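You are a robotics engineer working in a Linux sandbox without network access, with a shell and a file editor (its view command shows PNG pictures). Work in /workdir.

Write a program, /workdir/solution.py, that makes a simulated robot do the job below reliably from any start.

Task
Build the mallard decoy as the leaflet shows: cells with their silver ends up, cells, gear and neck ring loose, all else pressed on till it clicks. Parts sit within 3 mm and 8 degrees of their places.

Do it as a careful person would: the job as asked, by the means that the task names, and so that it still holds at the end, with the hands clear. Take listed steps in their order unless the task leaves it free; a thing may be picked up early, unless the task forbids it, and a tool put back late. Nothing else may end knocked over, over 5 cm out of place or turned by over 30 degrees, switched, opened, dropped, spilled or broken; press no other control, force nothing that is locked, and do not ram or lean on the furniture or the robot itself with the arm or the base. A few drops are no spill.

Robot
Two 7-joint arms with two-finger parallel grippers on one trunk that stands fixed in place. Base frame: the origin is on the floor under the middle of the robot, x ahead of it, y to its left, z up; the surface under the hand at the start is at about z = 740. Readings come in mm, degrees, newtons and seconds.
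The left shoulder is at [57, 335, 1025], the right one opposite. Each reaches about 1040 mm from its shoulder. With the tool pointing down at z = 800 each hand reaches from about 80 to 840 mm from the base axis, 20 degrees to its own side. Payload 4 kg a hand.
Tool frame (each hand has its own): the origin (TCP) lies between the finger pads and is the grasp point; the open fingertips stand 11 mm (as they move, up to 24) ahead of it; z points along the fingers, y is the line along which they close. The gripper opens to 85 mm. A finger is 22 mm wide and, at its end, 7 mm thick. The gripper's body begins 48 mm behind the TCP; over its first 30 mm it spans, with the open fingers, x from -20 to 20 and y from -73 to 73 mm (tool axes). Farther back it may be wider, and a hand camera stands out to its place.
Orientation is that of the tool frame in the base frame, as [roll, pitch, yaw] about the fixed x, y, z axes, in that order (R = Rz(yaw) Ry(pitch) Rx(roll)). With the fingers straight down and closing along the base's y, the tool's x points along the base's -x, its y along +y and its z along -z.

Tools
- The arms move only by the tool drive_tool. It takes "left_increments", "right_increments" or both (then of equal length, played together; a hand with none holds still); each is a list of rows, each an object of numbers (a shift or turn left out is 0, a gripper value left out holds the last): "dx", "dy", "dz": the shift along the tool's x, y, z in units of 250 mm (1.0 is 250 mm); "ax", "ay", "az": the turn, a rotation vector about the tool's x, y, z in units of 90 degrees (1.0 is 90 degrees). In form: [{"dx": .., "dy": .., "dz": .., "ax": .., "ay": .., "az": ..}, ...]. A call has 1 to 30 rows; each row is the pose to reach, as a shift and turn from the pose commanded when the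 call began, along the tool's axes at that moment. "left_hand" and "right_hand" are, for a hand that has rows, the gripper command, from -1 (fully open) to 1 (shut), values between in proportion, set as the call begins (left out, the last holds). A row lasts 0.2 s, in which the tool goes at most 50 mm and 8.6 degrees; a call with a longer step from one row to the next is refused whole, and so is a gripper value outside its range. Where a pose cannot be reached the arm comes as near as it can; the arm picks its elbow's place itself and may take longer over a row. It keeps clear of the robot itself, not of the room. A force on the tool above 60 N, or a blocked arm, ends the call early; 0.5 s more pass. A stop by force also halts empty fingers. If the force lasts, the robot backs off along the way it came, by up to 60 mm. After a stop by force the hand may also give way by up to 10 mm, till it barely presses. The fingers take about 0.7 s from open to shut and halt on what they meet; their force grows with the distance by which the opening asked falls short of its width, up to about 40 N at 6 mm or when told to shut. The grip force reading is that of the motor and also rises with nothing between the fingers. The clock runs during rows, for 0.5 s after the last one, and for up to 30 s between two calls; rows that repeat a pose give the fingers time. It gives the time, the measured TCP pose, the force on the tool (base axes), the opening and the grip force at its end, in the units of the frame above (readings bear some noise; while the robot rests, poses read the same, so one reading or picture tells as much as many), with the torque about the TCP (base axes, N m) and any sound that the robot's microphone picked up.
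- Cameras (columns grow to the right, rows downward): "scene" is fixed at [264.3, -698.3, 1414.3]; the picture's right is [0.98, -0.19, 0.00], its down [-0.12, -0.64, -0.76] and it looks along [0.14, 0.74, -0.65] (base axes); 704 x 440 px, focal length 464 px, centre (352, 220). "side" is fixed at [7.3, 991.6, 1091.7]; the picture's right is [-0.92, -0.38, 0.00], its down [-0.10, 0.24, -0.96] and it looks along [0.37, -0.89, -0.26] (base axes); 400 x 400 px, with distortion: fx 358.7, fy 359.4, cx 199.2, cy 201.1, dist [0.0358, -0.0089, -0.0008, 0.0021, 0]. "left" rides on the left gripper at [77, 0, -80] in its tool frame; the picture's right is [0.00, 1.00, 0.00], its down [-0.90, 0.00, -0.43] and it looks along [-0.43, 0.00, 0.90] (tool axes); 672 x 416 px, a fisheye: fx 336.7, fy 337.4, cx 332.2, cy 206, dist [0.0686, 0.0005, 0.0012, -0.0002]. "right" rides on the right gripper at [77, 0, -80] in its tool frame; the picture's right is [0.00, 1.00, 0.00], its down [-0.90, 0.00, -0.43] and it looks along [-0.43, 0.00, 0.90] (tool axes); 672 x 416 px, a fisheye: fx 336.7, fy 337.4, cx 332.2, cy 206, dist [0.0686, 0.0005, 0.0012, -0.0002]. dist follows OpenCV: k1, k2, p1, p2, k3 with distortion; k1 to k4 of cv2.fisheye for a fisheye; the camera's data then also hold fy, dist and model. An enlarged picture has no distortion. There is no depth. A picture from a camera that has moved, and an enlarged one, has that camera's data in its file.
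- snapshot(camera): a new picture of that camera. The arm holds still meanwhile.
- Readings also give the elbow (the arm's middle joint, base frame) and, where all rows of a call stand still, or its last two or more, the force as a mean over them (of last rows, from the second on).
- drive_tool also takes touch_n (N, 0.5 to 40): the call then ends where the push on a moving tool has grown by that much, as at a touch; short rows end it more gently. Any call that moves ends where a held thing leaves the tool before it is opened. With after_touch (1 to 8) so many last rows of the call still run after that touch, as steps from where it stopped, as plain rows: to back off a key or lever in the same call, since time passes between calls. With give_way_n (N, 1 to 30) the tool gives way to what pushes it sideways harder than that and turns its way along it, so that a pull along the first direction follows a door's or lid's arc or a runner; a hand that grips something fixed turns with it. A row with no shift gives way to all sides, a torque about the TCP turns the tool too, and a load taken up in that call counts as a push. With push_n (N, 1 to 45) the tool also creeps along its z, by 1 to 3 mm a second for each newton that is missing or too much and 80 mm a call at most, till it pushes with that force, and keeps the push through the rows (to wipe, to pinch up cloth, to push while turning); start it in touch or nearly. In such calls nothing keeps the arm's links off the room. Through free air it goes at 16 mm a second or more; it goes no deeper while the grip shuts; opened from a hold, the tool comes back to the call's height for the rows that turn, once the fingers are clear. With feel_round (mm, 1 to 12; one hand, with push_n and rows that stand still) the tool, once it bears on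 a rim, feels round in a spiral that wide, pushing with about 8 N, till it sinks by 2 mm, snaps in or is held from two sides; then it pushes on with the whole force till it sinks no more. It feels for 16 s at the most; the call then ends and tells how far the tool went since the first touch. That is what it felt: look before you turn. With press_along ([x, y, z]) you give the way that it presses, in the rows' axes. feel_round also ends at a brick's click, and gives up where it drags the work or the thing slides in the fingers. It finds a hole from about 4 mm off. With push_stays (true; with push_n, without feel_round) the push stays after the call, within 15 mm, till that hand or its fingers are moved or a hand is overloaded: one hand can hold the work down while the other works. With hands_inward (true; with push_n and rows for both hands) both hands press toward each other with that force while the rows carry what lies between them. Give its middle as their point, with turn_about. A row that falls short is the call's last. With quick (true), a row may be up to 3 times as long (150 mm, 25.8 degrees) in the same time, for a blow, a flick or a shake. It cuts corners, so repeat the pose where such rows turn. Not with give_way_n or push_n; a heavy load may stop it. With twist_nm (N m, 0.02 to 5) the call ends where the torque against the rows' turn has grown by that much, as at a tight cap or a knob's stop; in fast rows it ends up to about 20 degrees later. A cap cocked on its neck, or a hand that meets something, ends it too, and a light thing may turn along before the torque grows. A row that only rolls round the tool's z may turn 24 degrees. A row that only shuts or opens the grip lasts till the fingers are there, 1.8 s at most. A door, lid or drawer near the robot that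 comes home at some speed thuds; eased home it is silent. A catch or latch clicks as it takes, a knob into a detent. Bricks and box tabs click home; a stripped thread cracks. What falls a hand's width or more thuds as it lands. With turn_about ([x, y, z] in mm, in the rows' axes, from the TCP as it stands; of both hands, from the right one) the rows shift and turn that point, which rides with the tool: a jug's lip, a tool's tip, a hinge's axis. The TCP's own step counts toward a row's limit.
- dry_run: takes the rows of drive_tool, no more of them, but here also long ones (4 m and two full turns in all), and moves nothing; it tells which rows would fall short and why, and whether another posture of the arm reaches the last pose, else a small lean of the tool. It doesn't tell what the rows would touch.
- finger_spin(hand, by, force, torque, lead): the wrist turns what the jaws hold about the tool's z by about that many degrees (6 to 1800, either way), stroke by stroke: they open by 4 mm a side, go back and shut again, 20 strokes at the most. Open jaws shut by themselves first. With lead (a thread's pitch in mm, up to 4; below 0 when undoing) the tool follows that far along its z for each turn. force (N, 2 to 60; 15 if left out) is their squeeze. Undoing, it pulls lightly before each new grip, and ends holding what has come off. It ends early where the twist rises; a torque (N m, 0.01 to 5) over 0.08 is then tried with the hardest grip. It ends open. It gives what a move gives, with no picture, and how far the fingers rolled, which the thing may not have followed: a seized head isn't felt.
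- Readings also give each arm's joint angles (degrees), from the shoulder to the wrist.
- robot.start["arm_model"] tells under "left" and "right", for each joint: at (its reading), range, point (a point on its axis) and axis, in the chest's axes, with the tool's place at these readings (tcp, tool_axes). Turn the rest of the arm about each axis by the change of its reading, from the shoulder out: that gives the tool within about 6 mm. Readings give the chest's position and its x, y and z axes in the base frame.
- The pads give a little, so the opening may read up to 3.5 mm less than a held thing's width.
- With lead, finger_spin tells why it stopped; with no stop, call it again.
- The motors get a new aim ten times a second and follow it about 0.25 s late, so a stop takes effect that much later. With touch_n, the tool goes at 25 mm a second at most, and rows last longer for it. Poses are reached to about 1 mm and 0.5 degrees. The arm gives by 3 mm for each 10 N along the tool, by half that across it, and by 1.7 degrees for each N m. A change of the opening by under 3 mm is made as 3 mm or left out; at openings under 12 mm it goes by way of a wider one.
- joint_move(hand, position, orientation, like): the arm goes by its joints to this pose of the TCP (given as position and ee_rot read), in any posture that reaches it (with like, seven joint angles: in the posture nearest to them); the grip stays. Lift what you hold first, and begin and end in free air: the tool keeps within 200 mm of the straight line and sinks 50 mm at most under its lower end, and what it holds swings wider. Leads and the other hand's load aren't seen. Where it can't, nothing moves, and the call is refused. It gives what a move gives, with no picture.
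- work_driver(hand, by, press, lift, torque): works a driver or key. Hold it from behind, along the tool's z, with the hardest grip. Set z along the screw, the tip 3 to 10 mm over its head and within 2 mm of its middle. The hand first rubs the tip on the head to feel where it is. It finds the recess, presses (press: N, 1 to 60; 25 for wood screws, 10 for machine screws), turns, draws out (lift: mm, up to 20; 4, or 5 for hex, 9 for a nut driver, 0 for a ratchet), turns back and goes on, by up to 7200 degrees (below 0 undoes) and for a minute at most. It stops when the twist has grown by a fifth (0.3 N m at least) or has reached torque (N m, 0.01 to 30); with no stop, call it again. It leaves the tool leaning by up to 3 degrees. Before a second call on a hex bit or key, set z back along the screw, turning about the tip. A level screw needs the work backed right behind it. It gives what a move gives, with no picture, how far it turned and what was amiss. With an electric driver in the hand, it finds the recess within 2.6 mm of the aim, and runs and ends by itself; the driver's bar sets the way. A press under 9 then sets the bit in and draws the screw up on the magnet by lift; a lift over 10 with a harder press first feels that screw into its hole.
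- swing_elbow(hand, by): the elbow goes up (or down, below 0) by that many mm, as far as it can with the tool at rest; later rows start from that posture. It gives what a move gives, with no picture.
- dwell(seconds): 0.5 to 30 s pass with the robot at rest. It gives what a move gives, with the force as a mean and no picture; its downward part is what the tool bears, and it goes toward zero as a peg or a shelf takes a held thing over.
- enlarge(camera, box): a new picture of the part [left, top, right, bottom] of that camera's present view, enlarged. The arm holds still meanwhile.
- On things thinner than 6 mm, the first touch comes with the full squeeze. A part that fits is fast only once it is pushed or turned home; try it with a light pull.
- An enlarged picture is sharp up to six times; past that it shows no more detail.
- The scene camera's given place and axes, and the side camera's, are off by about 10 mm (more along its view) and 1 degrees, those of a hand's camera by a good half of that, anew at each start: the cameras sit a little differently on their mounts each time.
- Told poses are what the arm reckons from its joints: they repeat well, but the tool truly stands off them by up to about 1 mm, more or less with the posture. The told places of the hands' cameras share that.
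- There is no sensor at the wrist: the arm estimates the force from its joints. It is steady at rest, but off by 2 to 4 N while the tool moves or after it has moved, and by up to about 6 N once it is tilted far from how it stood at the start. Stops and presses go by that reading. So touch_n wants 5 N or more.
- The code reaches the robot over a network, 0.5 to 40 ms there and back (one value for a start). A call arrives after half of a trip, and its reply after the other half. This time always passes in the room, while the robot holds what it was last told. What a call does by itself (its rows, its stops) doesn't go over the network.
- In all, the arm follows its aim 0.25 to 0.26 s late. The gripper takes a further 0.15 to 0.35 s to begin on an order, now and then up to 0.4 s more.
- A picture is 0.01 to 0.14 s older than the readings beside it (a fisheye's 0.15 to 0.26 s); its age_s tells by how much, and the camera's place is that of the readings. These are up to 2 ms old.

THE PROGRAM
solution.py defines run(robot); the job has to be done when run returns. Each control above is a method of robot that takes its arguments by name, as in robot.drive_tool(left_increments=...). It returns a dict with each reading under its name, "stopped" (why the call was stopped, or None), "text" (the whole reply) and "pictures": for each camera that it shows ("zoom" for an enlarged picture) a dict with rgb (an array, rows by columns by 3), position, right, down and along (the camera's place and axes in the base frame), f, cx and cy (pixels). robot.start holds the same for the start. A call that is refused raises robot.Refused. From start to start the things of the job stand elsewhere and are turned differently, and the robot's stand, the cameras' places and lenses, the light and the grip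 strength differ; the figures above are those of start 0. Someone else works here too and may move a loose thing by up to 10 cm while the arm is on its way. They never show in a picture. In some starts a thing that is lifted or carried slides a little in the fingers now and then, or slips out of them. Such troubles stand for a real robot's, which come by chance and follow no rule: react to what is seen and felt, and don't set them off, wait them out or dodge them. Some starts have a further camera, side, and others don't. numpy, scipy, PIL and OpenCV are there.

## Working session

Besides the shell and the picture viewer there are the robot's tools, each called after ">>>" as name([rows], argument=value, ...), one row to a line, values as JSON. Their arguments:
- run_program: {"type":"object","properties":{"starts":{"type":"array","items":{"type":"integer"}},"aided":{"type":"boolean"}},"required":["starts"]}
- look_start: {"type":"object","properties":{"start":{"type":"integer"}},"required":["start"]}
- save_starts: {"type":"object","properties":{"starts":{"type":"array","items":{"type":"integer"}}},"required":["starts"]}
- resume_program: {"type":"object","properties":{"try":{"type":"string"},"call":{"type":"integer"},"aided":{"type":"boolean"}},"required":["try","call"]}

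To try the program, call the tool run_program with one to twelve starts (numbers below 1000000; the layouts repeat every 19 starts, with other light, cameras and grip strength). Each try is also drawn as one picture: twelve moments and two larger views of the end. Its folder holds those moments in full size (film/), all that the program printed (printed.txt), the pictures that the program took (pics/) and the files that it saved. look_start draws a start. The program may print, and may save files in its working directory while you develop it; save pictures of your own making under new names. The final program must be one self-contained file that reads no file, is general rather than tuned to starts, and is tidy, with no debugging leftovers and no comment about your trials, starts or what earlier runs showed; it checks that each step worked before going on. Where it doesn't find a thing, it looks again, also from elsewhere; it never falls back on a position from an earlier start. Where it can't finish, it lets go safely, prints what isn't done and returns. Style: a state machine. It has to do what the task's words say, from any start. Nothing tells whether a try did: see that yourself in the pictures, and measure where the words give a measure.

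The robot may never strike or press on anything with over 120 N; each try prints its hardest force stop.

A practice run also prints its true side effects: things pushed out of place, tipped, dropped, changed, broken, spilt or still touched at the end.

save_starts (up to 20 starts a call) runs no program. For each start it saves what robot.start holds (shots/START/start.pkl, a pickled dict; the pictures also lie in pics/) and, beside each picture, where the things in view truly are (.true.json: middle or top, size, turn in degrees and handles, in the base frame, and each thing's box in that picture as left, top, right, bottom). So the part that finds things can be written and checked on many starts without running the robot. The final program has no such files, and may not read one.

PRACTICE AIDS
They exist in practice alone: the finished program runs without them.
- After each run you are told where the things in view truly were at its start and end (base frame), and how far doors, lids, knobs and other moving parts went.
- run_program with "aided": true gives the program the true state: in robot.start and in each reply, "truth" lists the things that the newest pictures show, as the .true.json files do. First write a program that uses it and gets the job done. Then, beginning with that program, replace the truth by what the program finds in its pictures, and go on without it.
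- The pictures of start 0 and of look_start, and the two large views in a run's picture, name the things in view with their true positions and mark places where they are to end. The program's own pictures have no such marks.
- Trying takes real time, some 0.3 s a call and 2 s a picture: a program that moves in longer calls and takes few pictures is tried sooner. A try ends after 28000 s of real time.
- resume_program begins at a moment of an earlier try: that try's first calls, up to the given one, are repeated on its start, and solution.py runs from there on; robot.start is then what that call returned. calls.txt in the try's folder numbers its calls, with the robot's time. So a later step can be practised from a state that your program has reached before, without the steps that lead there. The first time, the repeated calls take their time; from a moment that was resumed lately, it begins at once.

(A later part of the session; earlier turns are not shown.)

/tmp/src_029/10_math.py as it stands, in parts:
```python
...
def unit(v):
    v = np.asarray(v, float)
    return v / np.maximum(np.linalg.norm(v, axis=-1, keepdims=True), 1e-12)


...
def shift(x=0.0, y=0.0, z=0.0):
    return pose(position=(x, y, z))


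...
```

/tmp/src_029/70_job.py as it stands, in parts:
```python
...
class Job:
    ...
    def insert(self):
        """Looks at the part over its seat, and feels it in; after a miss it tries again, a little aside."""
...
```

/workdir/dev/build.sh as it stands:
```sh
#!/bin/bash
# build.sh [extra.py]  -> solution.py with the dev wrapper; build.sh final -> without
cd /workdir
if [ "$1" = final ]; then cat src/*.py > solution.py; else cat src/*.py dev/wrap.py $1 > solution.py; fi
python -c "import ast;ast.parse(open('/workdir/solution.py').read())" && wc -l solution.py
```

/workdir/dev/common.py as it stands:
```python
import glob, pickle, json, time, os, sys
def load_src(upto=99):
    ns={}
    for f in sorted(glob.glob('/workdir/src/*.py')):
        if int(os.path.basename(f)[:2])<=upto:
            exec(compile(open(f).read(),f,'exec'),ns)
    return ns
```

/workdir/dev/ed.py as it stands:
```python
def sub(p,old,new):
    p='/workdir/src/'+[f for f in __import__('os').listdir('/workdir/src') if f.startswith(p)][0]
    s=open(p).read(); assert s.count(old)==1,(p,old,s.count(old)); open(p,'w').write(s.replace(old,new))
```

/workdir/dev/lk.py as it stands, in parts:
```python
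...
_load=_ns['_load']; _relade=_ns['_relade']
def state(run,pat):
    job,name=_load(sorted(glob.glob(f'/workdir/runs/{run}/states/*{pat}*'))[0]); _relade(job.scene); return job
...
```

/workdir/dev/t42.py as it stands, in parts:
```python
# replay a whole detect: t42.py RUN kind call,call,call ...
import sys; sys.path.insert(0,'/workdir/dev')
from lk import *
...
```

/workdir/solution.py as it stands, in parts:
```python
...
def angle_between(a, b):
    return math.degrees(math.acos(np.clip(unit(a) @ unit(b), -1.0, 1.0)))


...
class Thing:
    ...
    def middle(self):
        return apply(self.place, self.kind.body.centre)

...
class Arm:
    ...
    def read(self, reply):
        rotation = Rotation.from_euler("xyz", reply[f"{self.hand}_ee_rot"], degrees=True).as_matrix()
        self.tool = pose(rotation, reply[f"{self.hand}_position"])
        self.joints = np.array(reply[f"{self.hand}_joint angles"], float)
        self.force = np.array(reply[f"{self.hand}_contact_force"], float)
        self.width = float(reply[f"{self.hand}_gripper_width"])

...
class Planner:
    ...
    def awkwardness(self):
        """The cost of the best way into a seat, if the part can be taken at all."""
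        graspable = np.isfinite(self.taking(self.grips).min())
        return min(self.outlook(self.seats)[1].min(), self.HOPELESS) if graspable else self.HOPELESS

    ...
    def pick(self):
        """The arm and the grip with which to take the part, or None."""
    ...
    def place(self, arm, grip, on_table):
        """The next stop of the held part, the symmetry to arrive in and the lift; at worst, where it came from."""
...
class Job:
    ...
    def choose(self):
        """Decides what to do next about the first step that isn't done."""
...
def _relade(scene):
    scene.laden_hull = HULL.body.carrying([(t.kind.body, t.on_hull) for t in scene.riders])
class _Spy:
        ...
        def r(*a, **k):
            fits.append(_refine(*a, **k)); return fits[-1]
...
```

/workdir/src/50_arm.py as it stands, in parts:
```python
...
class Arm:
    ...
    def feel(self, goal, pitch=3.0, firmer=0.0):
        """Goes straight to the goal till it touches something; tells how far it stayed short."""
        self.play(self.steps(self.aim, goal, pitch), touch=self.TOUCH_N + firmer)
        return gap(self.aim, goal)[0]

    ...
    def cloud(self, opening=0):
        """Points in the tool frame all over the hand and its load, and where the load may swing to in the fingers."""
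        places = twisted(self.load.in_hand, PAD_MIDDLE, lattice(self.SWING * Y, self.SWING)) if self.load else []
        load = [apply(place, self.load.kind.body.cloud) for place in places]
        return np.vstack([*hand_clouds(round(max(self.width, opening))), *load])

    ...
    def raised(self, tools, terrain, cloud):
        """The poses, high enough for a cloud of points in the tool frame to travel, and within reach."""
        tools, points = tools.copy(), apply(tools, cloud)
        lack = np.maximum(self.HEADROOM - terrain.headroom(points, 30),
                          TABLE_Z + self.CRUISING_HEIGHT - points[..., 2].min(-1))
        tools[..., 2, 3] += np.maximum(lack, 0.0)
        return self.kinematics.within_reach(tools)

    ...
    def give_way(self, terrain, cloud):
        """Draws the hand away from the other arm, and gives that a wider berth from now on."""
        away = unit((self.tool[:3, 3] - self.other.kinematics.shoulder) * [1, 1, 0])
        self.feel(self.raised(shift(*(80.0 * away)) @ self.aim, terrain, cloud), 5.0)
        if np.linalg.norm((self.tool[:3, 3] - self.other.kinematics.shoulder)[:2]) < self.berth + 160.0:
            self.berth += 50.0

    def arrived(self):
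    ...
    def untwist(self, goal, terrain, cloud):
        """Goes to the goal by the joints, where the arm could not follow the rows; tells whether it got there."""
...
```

```bash
cd /workdir; dev/sm.sh 031_start107 031_start88 031_start84 031_start46 031_start90 031_start29 | cut -c1-420; grep -H HOOK runs/031*/log.txt; grep -v -E "follow|MISS" runs/031_start107/log.txt | sed -n '/APPROACH cell call [6-9]/,$p' | cut -c1-330 | head -75
```

```text
== 031_start107
 *noberth
@0: SURVEY@0 CALIBRATE@15 CALIBRATE@27 CALIBRATE@40 INVENTORY@40 moved(hull,9) |
cell@63: A(l14/0) G C I h1.1 p1.1 R K | A(r14/0) J REFUSED joint_move it found no way there; nothing moved G J REFUSED joint_move it found no way there; nothing moved | A(r14/0) J REFUSED joint_move it found no way there; nothing moved G J REFUSED joint_move it found no way there; nothing moved | A(r14/0) J REFUSED joint_move it found no way there; nothing moved G J REFUSED joint_move it found no way there; nothing m
== 031_start88
 *noberth
@0: SURVEY@0 CALIBRATE@15 CALIBRATE@24 CALIBRATE@34 INVENTORY@34 moved(hull,10) |
cell@57: A(l14/0) G C I h1.7 p1.7 R K | A(r14/0) G C I h1.4 p1.4 R K | A(l14/0) moved(receiver,40) G C I^13 h12.6 R K | A(l14/0) G C I^14 h13.3 R K FINISH@161
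== 031_start84
 *noberth
@0: SURVEY@0 CALIBRATE@16 CALIBRATE@28 CALIBRATE@41 INVENTORY@41 moved(hull,15) |
cell@41: A(l14/0) G C I h0.7 p0.7 R K | A(r14/0) G C I h1.0 p1.0 R K | A(l14/0) G C I^14 h14.6 R K | A(r14/0) G C I^1 h1.1 R K FINISH@142
== 031_start46
 *noberth
@0: SURVEY@0 CALIBRATE@15 CALIBRATE@27 CALIBRATE@40 INVENTORY@40 |
cell@40: A(l14/0) G C I h1.4 p1.4 R K | A(r14/0) G C I h1.2 p1.2 R K | A(l14/0) G C slid(5,0) I^1 h0.9 R K | A(r14/15) G C I^5 h5.3 R K FINISH@142
== 031_start90
 *noberth
@0: SURVEY@0 CALIBRATE@15 CALIBRATE@24 CALIBRATE@34 INVENTORY@34 moved(hull,13) |
cell@57: A(l14/0) G C I h1.6 p2.1 R K | A(r14/0) G C slid(3,1) I h1.4 p1.4 R K | A(l14/0) G C I^1 h0.8 R K | A(l14/15) G C I^7 h7.0 R K FINISH@159
== 031_start29
 *noberth
@0: SURVEY@0 CALIBRATE@14 CALIBRATE@26 CALIBRATE@39 INVENTORY@39 |
cell@50: A(l14/0) G C I h1.5 p1.6 R K | A(l14/0) G | A(l14/0) G C I h0.8 p1.1 R K | A(r14/0) G C I^14 h13.5 R K | A(r14/15) G C I^8 h7.3 R K FINISH@162
runs/031_start107/log.txt:HOOK noberth
runs/031_start29/log.txt:HOOK noberth
runs/031_start46/log.txt:HOOK noberth
runs/031_start84/log.txt:HOOK noberth
runs/031_start88/log.txt:HOOK noberth
runs/031_start90/log.txt:HOOK noberth
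APPROACH cell call 63 clock 127 real 198 cpu 44 left w14 lean 0
   64 d l n14  [542.5 201.  929.9] F [ 0.5  0.5 -0.3] w 23.2  
   66 look r106 [565.99 190.78 799.88]
GRASP cell call 66 clock 136 real 205 cpu 45 
   67 d l n4  [566.  190.4 844.3] F [1.6 0.6 0.2] w 23.2  
   68 d l n5 T [566.  190.7 821.4] F [0.8 0.7 0.4] w 23.2  
   70 look r51 [565.85 190.7  799.55]
   71 d l n5 T [566.3 190.5 799.5] F [0.1 0.  0.9] w 23.2  
   72 d l n1  [566.3 190.4 799.5] F [0.2 0.5 1.1] w 14.1  
   73 d l n4  [565.8 190.  824.9] F [ 0.4  0.2 -1.1] w 14.1  
CARRY cell call 73 clock 145 real 213 cpu 45 
   74 d l n8  [390.4  67.2 955. ] F [-0.1 -0.4  1. ] w 14.1  
   76 look r150 [414.84  61.59 824.84]
INSERT cell call 76 clock 149 real 218 cpu 45 lift 0.0
   77 d l n5  [415.4  61.3 934.4] F [0.6 0.8 0.2] w 14.1  
   78 d l n9 T [415.5  61.7 891.7] F [-0.3 -0.3  0.8] w 14.1  
     felt: height 31.4 off [0.1  0.13]
   80 look r66 [414.99  61.55 824.93]
   81 d l n2  [415.3  62.2 886.8] F [ 0.7  0.2 -0.7] w 14.1  
   82 d l n15 T [415.2  61.8 861.1] F [0.3 0.8 2. ] w 14.1 stopped in row 15 (left hand): the force on the tool changed by as much as was asked; the  
     felt: height 1.1 off [-0.11  0.01]
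   83 d l n1  [415.3  61.7 861.1] F [0.3 0.9 1.7] w 14.1  
     pressed None height 1.1
RELEASE cell call 83 clock 160 real 230 cpu 46 
   84 d l n1  [415.2  61.7 861.1] F [0.4 0.6 1.8] w 22.7  
   85 d l n3  [415.7  61.8 883.6] F [ 0.2 -0.4  0.4] w 22.7  
CHECK cell call 85 clock 162 real 232 cpu 46 
   86 d l n5  [435.1  56.7 956.2] F [ 1.   1.  -0.6] w 22.7  
   88 look r106 [415.01  61.78 825.83]
CHOOSE cell call 88 clock 165 real 235 cpu 46 
   89 d l n12  [ 378.7  500.6 1090.2] F [-0.1  0.3  0.2] w 22.7  
APPROACH cell call 89 clock 169 real 238 cpu 48 right w14 lean 0
   90 d r n24  [286.2 259.6 943. ] F [ 0.9 -0.5  1.6] w 22.7  
   91 d r n2  [259.7 274.4 935.8] F [ 1.2 -0.2  0.3] w 22.7  ['right hand out of reach, approached as far as the arm can: row 1 (row 1: the arm would meet the other arm; short by 9.0 mm and 1.0 degrees)']
   92 d r n16 T [336.8 254.1 935.4] F [ 1.  -0.2  0.6] w 22.7  
   93 j r n0  [336.9 253.8 970.2] F [1.6 0.2 0.2] w 22.7  
   REFUSED joint_move it found no way there; nothing moved
   95 look r106 [209.62 282.84 799.88]
GRASP cell call 95 clock 181 real 246 cpu 48 
   96 d r n5  [258.6 283.  897.7] F [ 1.6 -1.7  0. ] w 22.7  ['right hand out of reach, approached as far as the arm can: row 3 (row 3: the arm would meet the other arm; short by 14.0 mm and 0.0 degrees)']
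   97 d r n17 T [337.  264.6 904.5] F [ 0.4  0.  -0.1] w 22.7  
   98 j r n0  [337.5 264.9 941.2] F [ 0.3 -0.3  0.5] w 22.7  
   REFUSED joint_move it found no way there; nothing moved
CHOOSE cell call 98 clock 187 real 250 cpu 48 
APPROACH cell call 98 clock 187 real 252 cpu 49 right w14 lean 0
   99 d r n24  [256.7 287.1 933.9] F [ 1.3 -0.6  0.7] w 22.7  ['right hand out of reach, approached as far as the arm can: row 18 (row 18: the arm would meet the other arm; short by 2.0 mm and 4.0 degrees)']
   100 d r n16 T [335.8 269.7 933.8] F [ 0.2 -0.5  2. ] w 22.7  
   101 j r n0  [335.3 269.8 968.2] F [0.4 0.7 0.2] w 22.7  
   REFUSED joint_move it found no way there; nothing moved
   103 look r106 [210.73 284.1  799.77]
GRASP cell call 103 clock 198 real 260 cpu 50 
   104 d r n14  [251.2 286.8 878. ] F [ 1.  -1.   1.1] w 22.7  ['right hand out of reach, approached as far as the arm can: row 11 (row 11: the arm would meet the other arm; short by 15.0 mm and 9.0 degrees)']
   105 d r n17 T [330.  267.9 889.3] F [1.  0.7 1.2] w 22.7  
   106 j r n0  [329.9 268.4 925. ] F [ 0.2 -0.6  1.5] w 22.7  
   REFUSED joint_move it found no way there; nothing moved
CHOOSE cell call 106 clock 206 real 266 cpu 50 
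APPROACH cell call 106 clock 206 real 267 cpu 51 right w14 lean 0
   107 d r n24  [255.1 293.  926.5] F [0.2 0.6 1.2] w 22.7  ['right hand out of reach, approached as far as the arm can: row 24 (row 24: the arm would meet the other arm; short by 3.0 mm and 8.0 degrees)']
   108 d r n16 T [334.6 277.1 926.3] F [-1.1 -0.7 -0.3] w 22.7  
   109 j r n0  [334.4 277.3 960.7] F [-0.3  0.6  0.3] w 22.7  
   REFUSED joint_move it found no way there; nothing moved
   111 look r106 [210.76 283.88 800.67]
GRASP cell call 111 clock 219 real 276 cpu 51 
   112 d r n11  [256.2 293.  887.4] F [1.  0.6 1.4] w 22.7  ['right hand out of reach, approached as far as the arm can: row 7 (row 7: the arm would meet the other arm; short by 5.0 mm and 2.0 degrees)']
   113 d r n16 T [335.  277.7 886.2] F [-0.7  0.1  0.9] w 22.7  
   114 j r n0  [334.7 277.2 921.3] F [-0.1  0.   0. ] w 22.7  
   REFUSED joint_move it found no way there; nothing moved
CHOOSE cell call 114 clock 226 real 280 cpu 51 
APPROACH cell call 114 clock 226 real 281 cpu 53 right w14 lean 0
   115 d r n24  [256.8 282.4 923.2] F [ 1.1 -0.5  2. ] w 22.7  ['right hand out of reach, approached as far as the arm can: row 15 (row 15: the arm would meet the other arm; short by 4.0 mm and 5.0 degrees)']
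   116 d r n16 T [335.5 263.9 924.2] F [-0.8 -0.3  1.8] w 22.7  
   117 j r n0  [335.5 263.9 959.7] F [1.5 0.4 1. ] w 22.7  
   REFUSED joint_move it found no way there; nothing moved
   119 look r106 [210.57 284.14 799.9 ]
GRASP cell call 119 clock 236 real 289 cpu 53 
```

```bash
cd /workdir && cat > /tmp/e.py <<'E'
import sys; sys.path.insert(0,'/workdir/dev')
from ed import sub
sub('50', '''        """Draws the hand away from the other arm, and gives that a wider berth from now on."""
        away = unit((self.tool[:3, 3] - self.other.kinematics.shoulder) * [1, 1, 0])
        self.feel(self.raised(shift(*(80.0 * away)) @ self.aim, terrain, cloud), 5.0)
        if np.linalg.norm((self.tool[:3, 3] - self.other.kinematics.shoulder)[:2]) < self.berth + 160.0:
            self.berth += 50.0
''', '''        """Draws the hand away from the other arm, has that raise its elbow, and gives it a wider berth from now on."""
        other = self.other
        away = (self.tool[:3, 3] - other.kinematics.shoulder) * [1, 1, 0]
        self.feel(self.raised(shift(*(80.0 * unit(away))) @ self.aim, terrain, cloud), 5.0)
        other.untwist(other.aim, terrain, other.cloud())
        if np.linalg.norm(away) < 2.0 * self.BERTH:
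            self.berth = min(self.berth + 50.0, 2.0 * self.BERTH)
''')
E
python /tmp/e.py; awk 'length>120' src/*.py; ls runs/031_start107/states | grep 0088; cat > dev/x3.py <<'E'
RESUME = ('/workdir/runs/031_start107', 88)
def HOOK(job, state):
    if state.__name__ == 'choose' and (sum(p.seat is not None for p in job.scene.parts) >= 2 or job.part is not None and job.part.attempts > 4): return job.finish
E
dev/build.sh dev/x3.py
```

```text
0088_013_choose.pkl
2226 solution.py
```

>>> resume_program(try="031_start107", call=88, aided=true)

```text
start 107: the program ran to its end; ended at 228 s after 39 calls; force stops 0; side effects: none; picture: runs/032_start107/film.png
truly, at the start (base frame, mm): decoy hull middle [387.0, 103.0, 802.0], turned 105.0 degrees; orange cell middle [210.0, 284.0, 765.0], turned -69.0 degrees; orange cell middle [566.0, 191.0, 765.0], turned 6.0 degrees; orange cell middle [577.0, 277.0, 765.0], turned -15.0 degrees; orange cell middle [485.0, 359.0, 765.0], turned -4.0 degrees; red drive gear middle [482.0, 599.0, 744.0], turned 75.0 degrees; white neck ring middle [313.0, -98.0, 744.0], turned -154.0 degrees; yellow cell lid middle [264.0, 586.0, 746.0], turned -16.0 degrees; wing motor middle [235.0, 132.0, 753.0], turned 92.0 degrees; blue receiver middle [666.0, 296.0, 748.0], turned 89.0 degrees; decoy back middle [669.0, 480.0, 776.0], turned 128.0 degrees; green drake head middle [251.0, -202.0, 757.0], turned -168.0 degrees; decoy tail middle [424.0, -234.0, 755.0], turned 172.0 degrees; left decoy wing middle [316.0, -316.0, 750.0], turned -93.0 degrees; right decoy wing middle [530.0, -162.0, 750.0], turned -166.0 degrees; leaflet middle [726.0, 37.0, 873.0], turned -85.0 degrees
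truly, at the end (base frame, mm): decoy hull middle [387.0, 103.0, 802.0], turned 105.0 degrees; orange cell middle [377.0, 78.0, 826.0], turned 82.0 degrees; orange cell middle [415.0, 61.0, 826.0], turned 13.0 degrees; orange cell middle [577.0, 277.0, 765.0], turned -15.0 degrees; orange cell middle [485.0, 359.0, 765.0], turned -4.0 degrees; red drive gear middle [482.0, 599.0, 744.0], turned 75.0 degrees; white neck ring middle [313.0, -98.0, 744.0], turned -154.0 degrees; yellow cell lid middle [264.0, 586.0, 746.0], turned -16.0 degrees; wing motor middle [235.0, 132.0, 753.0], turned 92.0 degrees; blue receiver middle [666.0, 296.0, 748.0], turned 89.0 degrees; decoy back middle [669.0, 480.0, 776.0], turned 128.0 degrees; green drake head middle [251.0, -202.0, 757.0], turned -168.0 degrees; decoy tail middle [424.0, -234.0, 755.0], turned 172.0 degrees; left decoy wing middle [316.0, -316.0, 750.0], turned -93.0 degrees; right decoy wing middle [530.0, -162.0, 750.0], turned -166.0 degrees; drilled block middle [285.0, 390.0, 751.0], turned -90.0 degrees
done 2 attempts [1, 1, 0, 0, 0, 0, 0, 0, 0, 0, 0, 0, 0, 0] clock 228 real 172 cpu 5
```

```bash
cd /workdir; grep -v -E "follow|MISS" runs/032_start107/log.txt | cut -c1-250 | head -70
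```

```text
resumed 0088_013_choose.pkl
CHOOSE cell call 88 clock 165 real 112 cpu 0 
   89 d l n12  [ 378.8  500.6 1090.5] F [0.9 0.1 0.3] w 22.7  
APPROACH cell call 89 clock 170 real 118 cpu 2 right w14 lean 0
   90 d r n24  [286.6 260.4 942.5] F [0.8 0.  0.9] w 22.7  
   91 d r n2  [259.2 274.9 935.5] F [ 1.4 -0.3  0. ] w 22.7  ['right hand out of reach, approached as far as the arm can: row 1 (row 1: the arm would meet the other arm; short by 9.0 mm and 1.0 degrees)']
   92 d r n16 T [336.6 253.1 936. ] F [0.6 0.6 0.1] w 22.7  
   93 j l n0  [ 378.6  500.8 1126.2] F [0.6 0.2 0.2] w 22.7  
   94 j l n0  [ 369.5  509.7 1086.8] F [ 1.3  0.9 -0.8] w 22.7  
   95 j l n0  [ 369.6  507.9 1089.3] F [-0.6  0.5  0.2] w 22.7  
   96 j l n0  [ 379.4  500.5 1125.4] F [ 0.8  1.1 -0.1] w 22.7  
   97 d l n3  [ 378.6  500.2 1089.6] F [0.7 0.3 0.3] w 22.7  
   98 j r n0  [336.9 253.  971.3] F [ 0.7 -0.7  0.3] w 22.7  
   99 j r n0  [233.1 289.3 965. ] F [ 1.3 -0.8  0.2] w 22.7  
   100 d r n3  [234.1 289.2 929.4] F [0.6 0.2 0.2] w 22.7  
   102 look r106 [209.62 282.84 799.88]
GRASP cell call 102 clock 193 real 134 cpu 3 
   103 d r n2  [210.6 284.4 844.6] F [-0.4  0.5  1.4] w 22.7  
   104 d r n5 T [210.8 284.1 821. ] F [0.1 0.4 1.8] w 22.7  
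   106 look r51 [210.82 284.08 799.68]
   107 d r n5 T [210.2 284.9 800.3] F [0.2 0.3 1.8] w 22.7  
   108 d r n1  [210.3 284.9 800.4] F [0.2 0.4 2.1] w 14.4  
   109 d r n4  [210.2 284.4 826.4] F [ 0.8 -0.1 -0.4] w 14.4  
CARRY cell call 109 clock 200 real 141 cpu 3 
   110 d r n24  [341.2 113.6 939.8] F [ 0.  -0.5  0.9] w 14.4  
   111 d r n4  [353.1  83.8 955.2] F [0.6 1.3 1.1] w 14.4  
   113 look r150 [377.03  77.83 825.08]
INSERT cell call 113 clock 208 real 152 cpu 3 lift 0.0
   114 d r n1  [378.1  78.1 934.1] F [-0.2  0.4  1.1] w 14.4  
   115 d r n9 T [378.2  78.1 892.3] F [1.5 0.6 0.2] w 14.4  
     felt: height 31.5 off [-0.09  0.02]
   117 look r66 [378.18  77.85 825.24]
   118 d r n2  [377.6  77.9 887.9] F [ 1.   1.3 -0.1] w 14.4  
   119 d r n15 T [377.5  78.4 861.4] F [1.4 1.2 4. ] w 14.1  
     felt: height 0.8 off [-0.16  0.44]
   120 d r n1  [377.3  78.2 861.4] F [1.2 1.2 1.9] w 14.1  
     pressed None height 0.8
RELEASE cell call 120 clock 218 real 164 cpu 4 
   121 d r n1  [377.3  78.2 861.3] F [1.2 1.3 1.5] w 22.7  
   122 d r n3  [377.8  78.1 884.6] F [1.1 1.6 0.4] w 22.7  
CHECK cell call 122 clock 221 real 166 cpu 4 
   123 d r n2  [398.1  73.1 956.2] F [-0.2  0.3  0.2] w 22.7  
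   125 look r106 [377.76  77.68 826.12]
FINISH cell call 125 clock 223 real 168 cpu 4 
   126 d l n1  [ 380.6  499.7 1090. ] F [0.2 1.1 0.8] w 22.7  
   127 d r n16  [ 379.9 -500.3 1090.1] F [1.4 0.5 0.8] w 22.7  
```

```bash
cd /workdir && dev/build.sh >/dev/null && head -20 dev/lk.py && cat > /tmp/p.py <<'E'
import sys,glob,os; sys.path.insert(0,'/workdir/dev')
os.chdir('/tmp')
exec(open('/workdir/solution.py').read())
for run in ('031_start107','031_start84','031_start90','031_start29','028_start95','028_start96','028_start93'):
    f=sorted(glob.glob(f'/workdir/runs/{run}/states/*choose.pkl'))[0]
    job,_=_load(f); _relade(job.scene)
    for p in job.scene.parts:
        if min(np.hypot(p.middle[0]-60,abs(p.middle[1])-330),999)>250: continue
        out=[]
        for b in (0.0,230.0,330.0):
            for a in job.arms: a.berth=b
            pl=Planner(job.arms,job.scene,p); r=pl.pick()
            out.append('none' if r is None else '%s lean %.0f awk %.1f'%(r[0].hand[0],angle_between((p.place@r[1].tool)[:3,2],-Z),pl.awkwardness()))
        print(run,p.kind.name,p.middle.round(),out,flush=True)
E
timeout 100 python /tmp/p.py
```

```text
# helpers to replay looks: L=look(run,call) -> dict with view, scene
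import sys; sys.path.insert(0,'/workdir/dev')
from common import *
_ns=load_src(89); os.chdir('/tmp'); exec(compile(open('/workdir/dev/wrap.py').read().split('_refine = refine')[0],'wrap','exec'),_ns); os.chdir('/workdir'); globals().update(_ns)
np.set_printoptions(precision=2,suppress=True,linewidth=200)
_load=_ns['_load']; _relade=_ns['_relade']
def state(run,pat):
    job,name=_load(sorted(glob.glob(f'/workdir/runs/{run}/states/*{pat}*'))[0]); _relade(job.scene); return job
def looks(run): return sorted(int(f[:4]) for f in os.listdir(f'/workdir/runs/{run}/looks'))
def look(run,call):
    d=_load(f'/workdir/runs/{run}/looks/%04d.pkl'%call); _relade(d['scene'])
    pics=sorted(glob.glob(f'/workdir/runs/{run}/pics/*_zoom.png'),key=lambda f:int(os.path.basename(f).split('_')[0])); L=looks(run)
    f=pics[len(pics)-len(L)+L.index(call)] if len(pics)>=len(L) else None
    d['rgb']=cv2.imread(f)[...,::-1].copy(); d['file']=f; d['cx']=d['cx']; d['view']=View(d,d['tool'],d['mount'],d['opening']); return d
def overlay(view,items,n=1500,z=1.0,crop=False,draw=True):
    im=cv2.resize(view.rgb[...,::-1],None,fx=z,fy=z,interpolation=cv2.INTER_CUBIC); allp=[]
    for body,place in items:
        if not len(body.vertices): continue
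        pts,nm,*_=trace(view,body,place,n)
        for u,v in (view.project(pts)+.5)*z-.5:
031_start107 cell [210. 283. 765.] ['r lean 0 awk 0.0', 'r lean 15 awk 0.0', 'l lean 30 awk 0.0']
031_start107 head [ 253. -202.  758.] ['l lean 26 awk 0.0', 'l lean 26 awk 0.0', 'l lean 26 awk 0.0']
031_start84 cell [232. 292. 765.] ['r lean 0 awk 0.0', 'r lean 15 awk 0.0', 'r lean 30 awk 0.0']
031_start84 cell lid [264. 402. 746.] ['r lean 15 awk 0.0', 'r lean 15 awk 0.0', 'l lean 15 awk 0.0']
031_start84 head [ 271. -301.  758.] ['r lean 28 awk 0.0', 'r lean 28 awk 0.0', 'r lean 28 awk 0.0']
031_start90 cell [252. 191. 765.] ['r lean 0 awk 0.0', 'r lean 0 awk 0.0', 'l lean 15 awk 0.0']
031_start90 cell [212. 520. 765.] ['l lean 15 awk 0.0', 'l lean 15 awk 0.0', 'l lean 15 awk 0.0']
031_start29 cell [297. 382. 765.] ['r lean 15 awk 0.0', 'r lean 15 awk 0.0', 'l lean 15 awk 0.0']
031_start29 head [ 227. -437.  758.] ['r lean 26 awk 0.0', 'r lean 26 awk 0.0', 'r lean 26 awk 0.0']
028_start95 cell [291. 281. 765.] ['r lean 0 awk 0.0', 'r lean 0 awk 0.0', 'l lean 15 awk 0.0']
028_start95 cell [238. 241. 765.] ['r lean 0 awk 0.0', 'r lean 15 awk 0.0', 'l lean 15 awk 0.0']
028_start95 tail [ 288. -325.  755.] ['l lean 0 awk 0.0', 'l lean 15 awk 0.0', 'l lean 15 awk 0.0']
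028_start96 cell lid [273. 447. 746.] ['l lean 15 awk 0.0', 'l lean 15 awk 0.0', 'l lean 15 awk 0.0']
028_start93 gear [275. 425. 745.] ['l lean 15 awk 0.0', 'l lean 15 awk 0.0', 'l lean 15 awk 0.0']
```

```bash
cd /workdir && dev/build.sh final && cp solution.py /tmp/final_033.py && rm -rf /tmp/src_033 && cp -r src /tmp/src_033 && awk 'length>120' solution.py | wc -l && tail -4 solution.py
```

```text
2096 solution.py
0


def run(robot):
    Job(robot).run()
```

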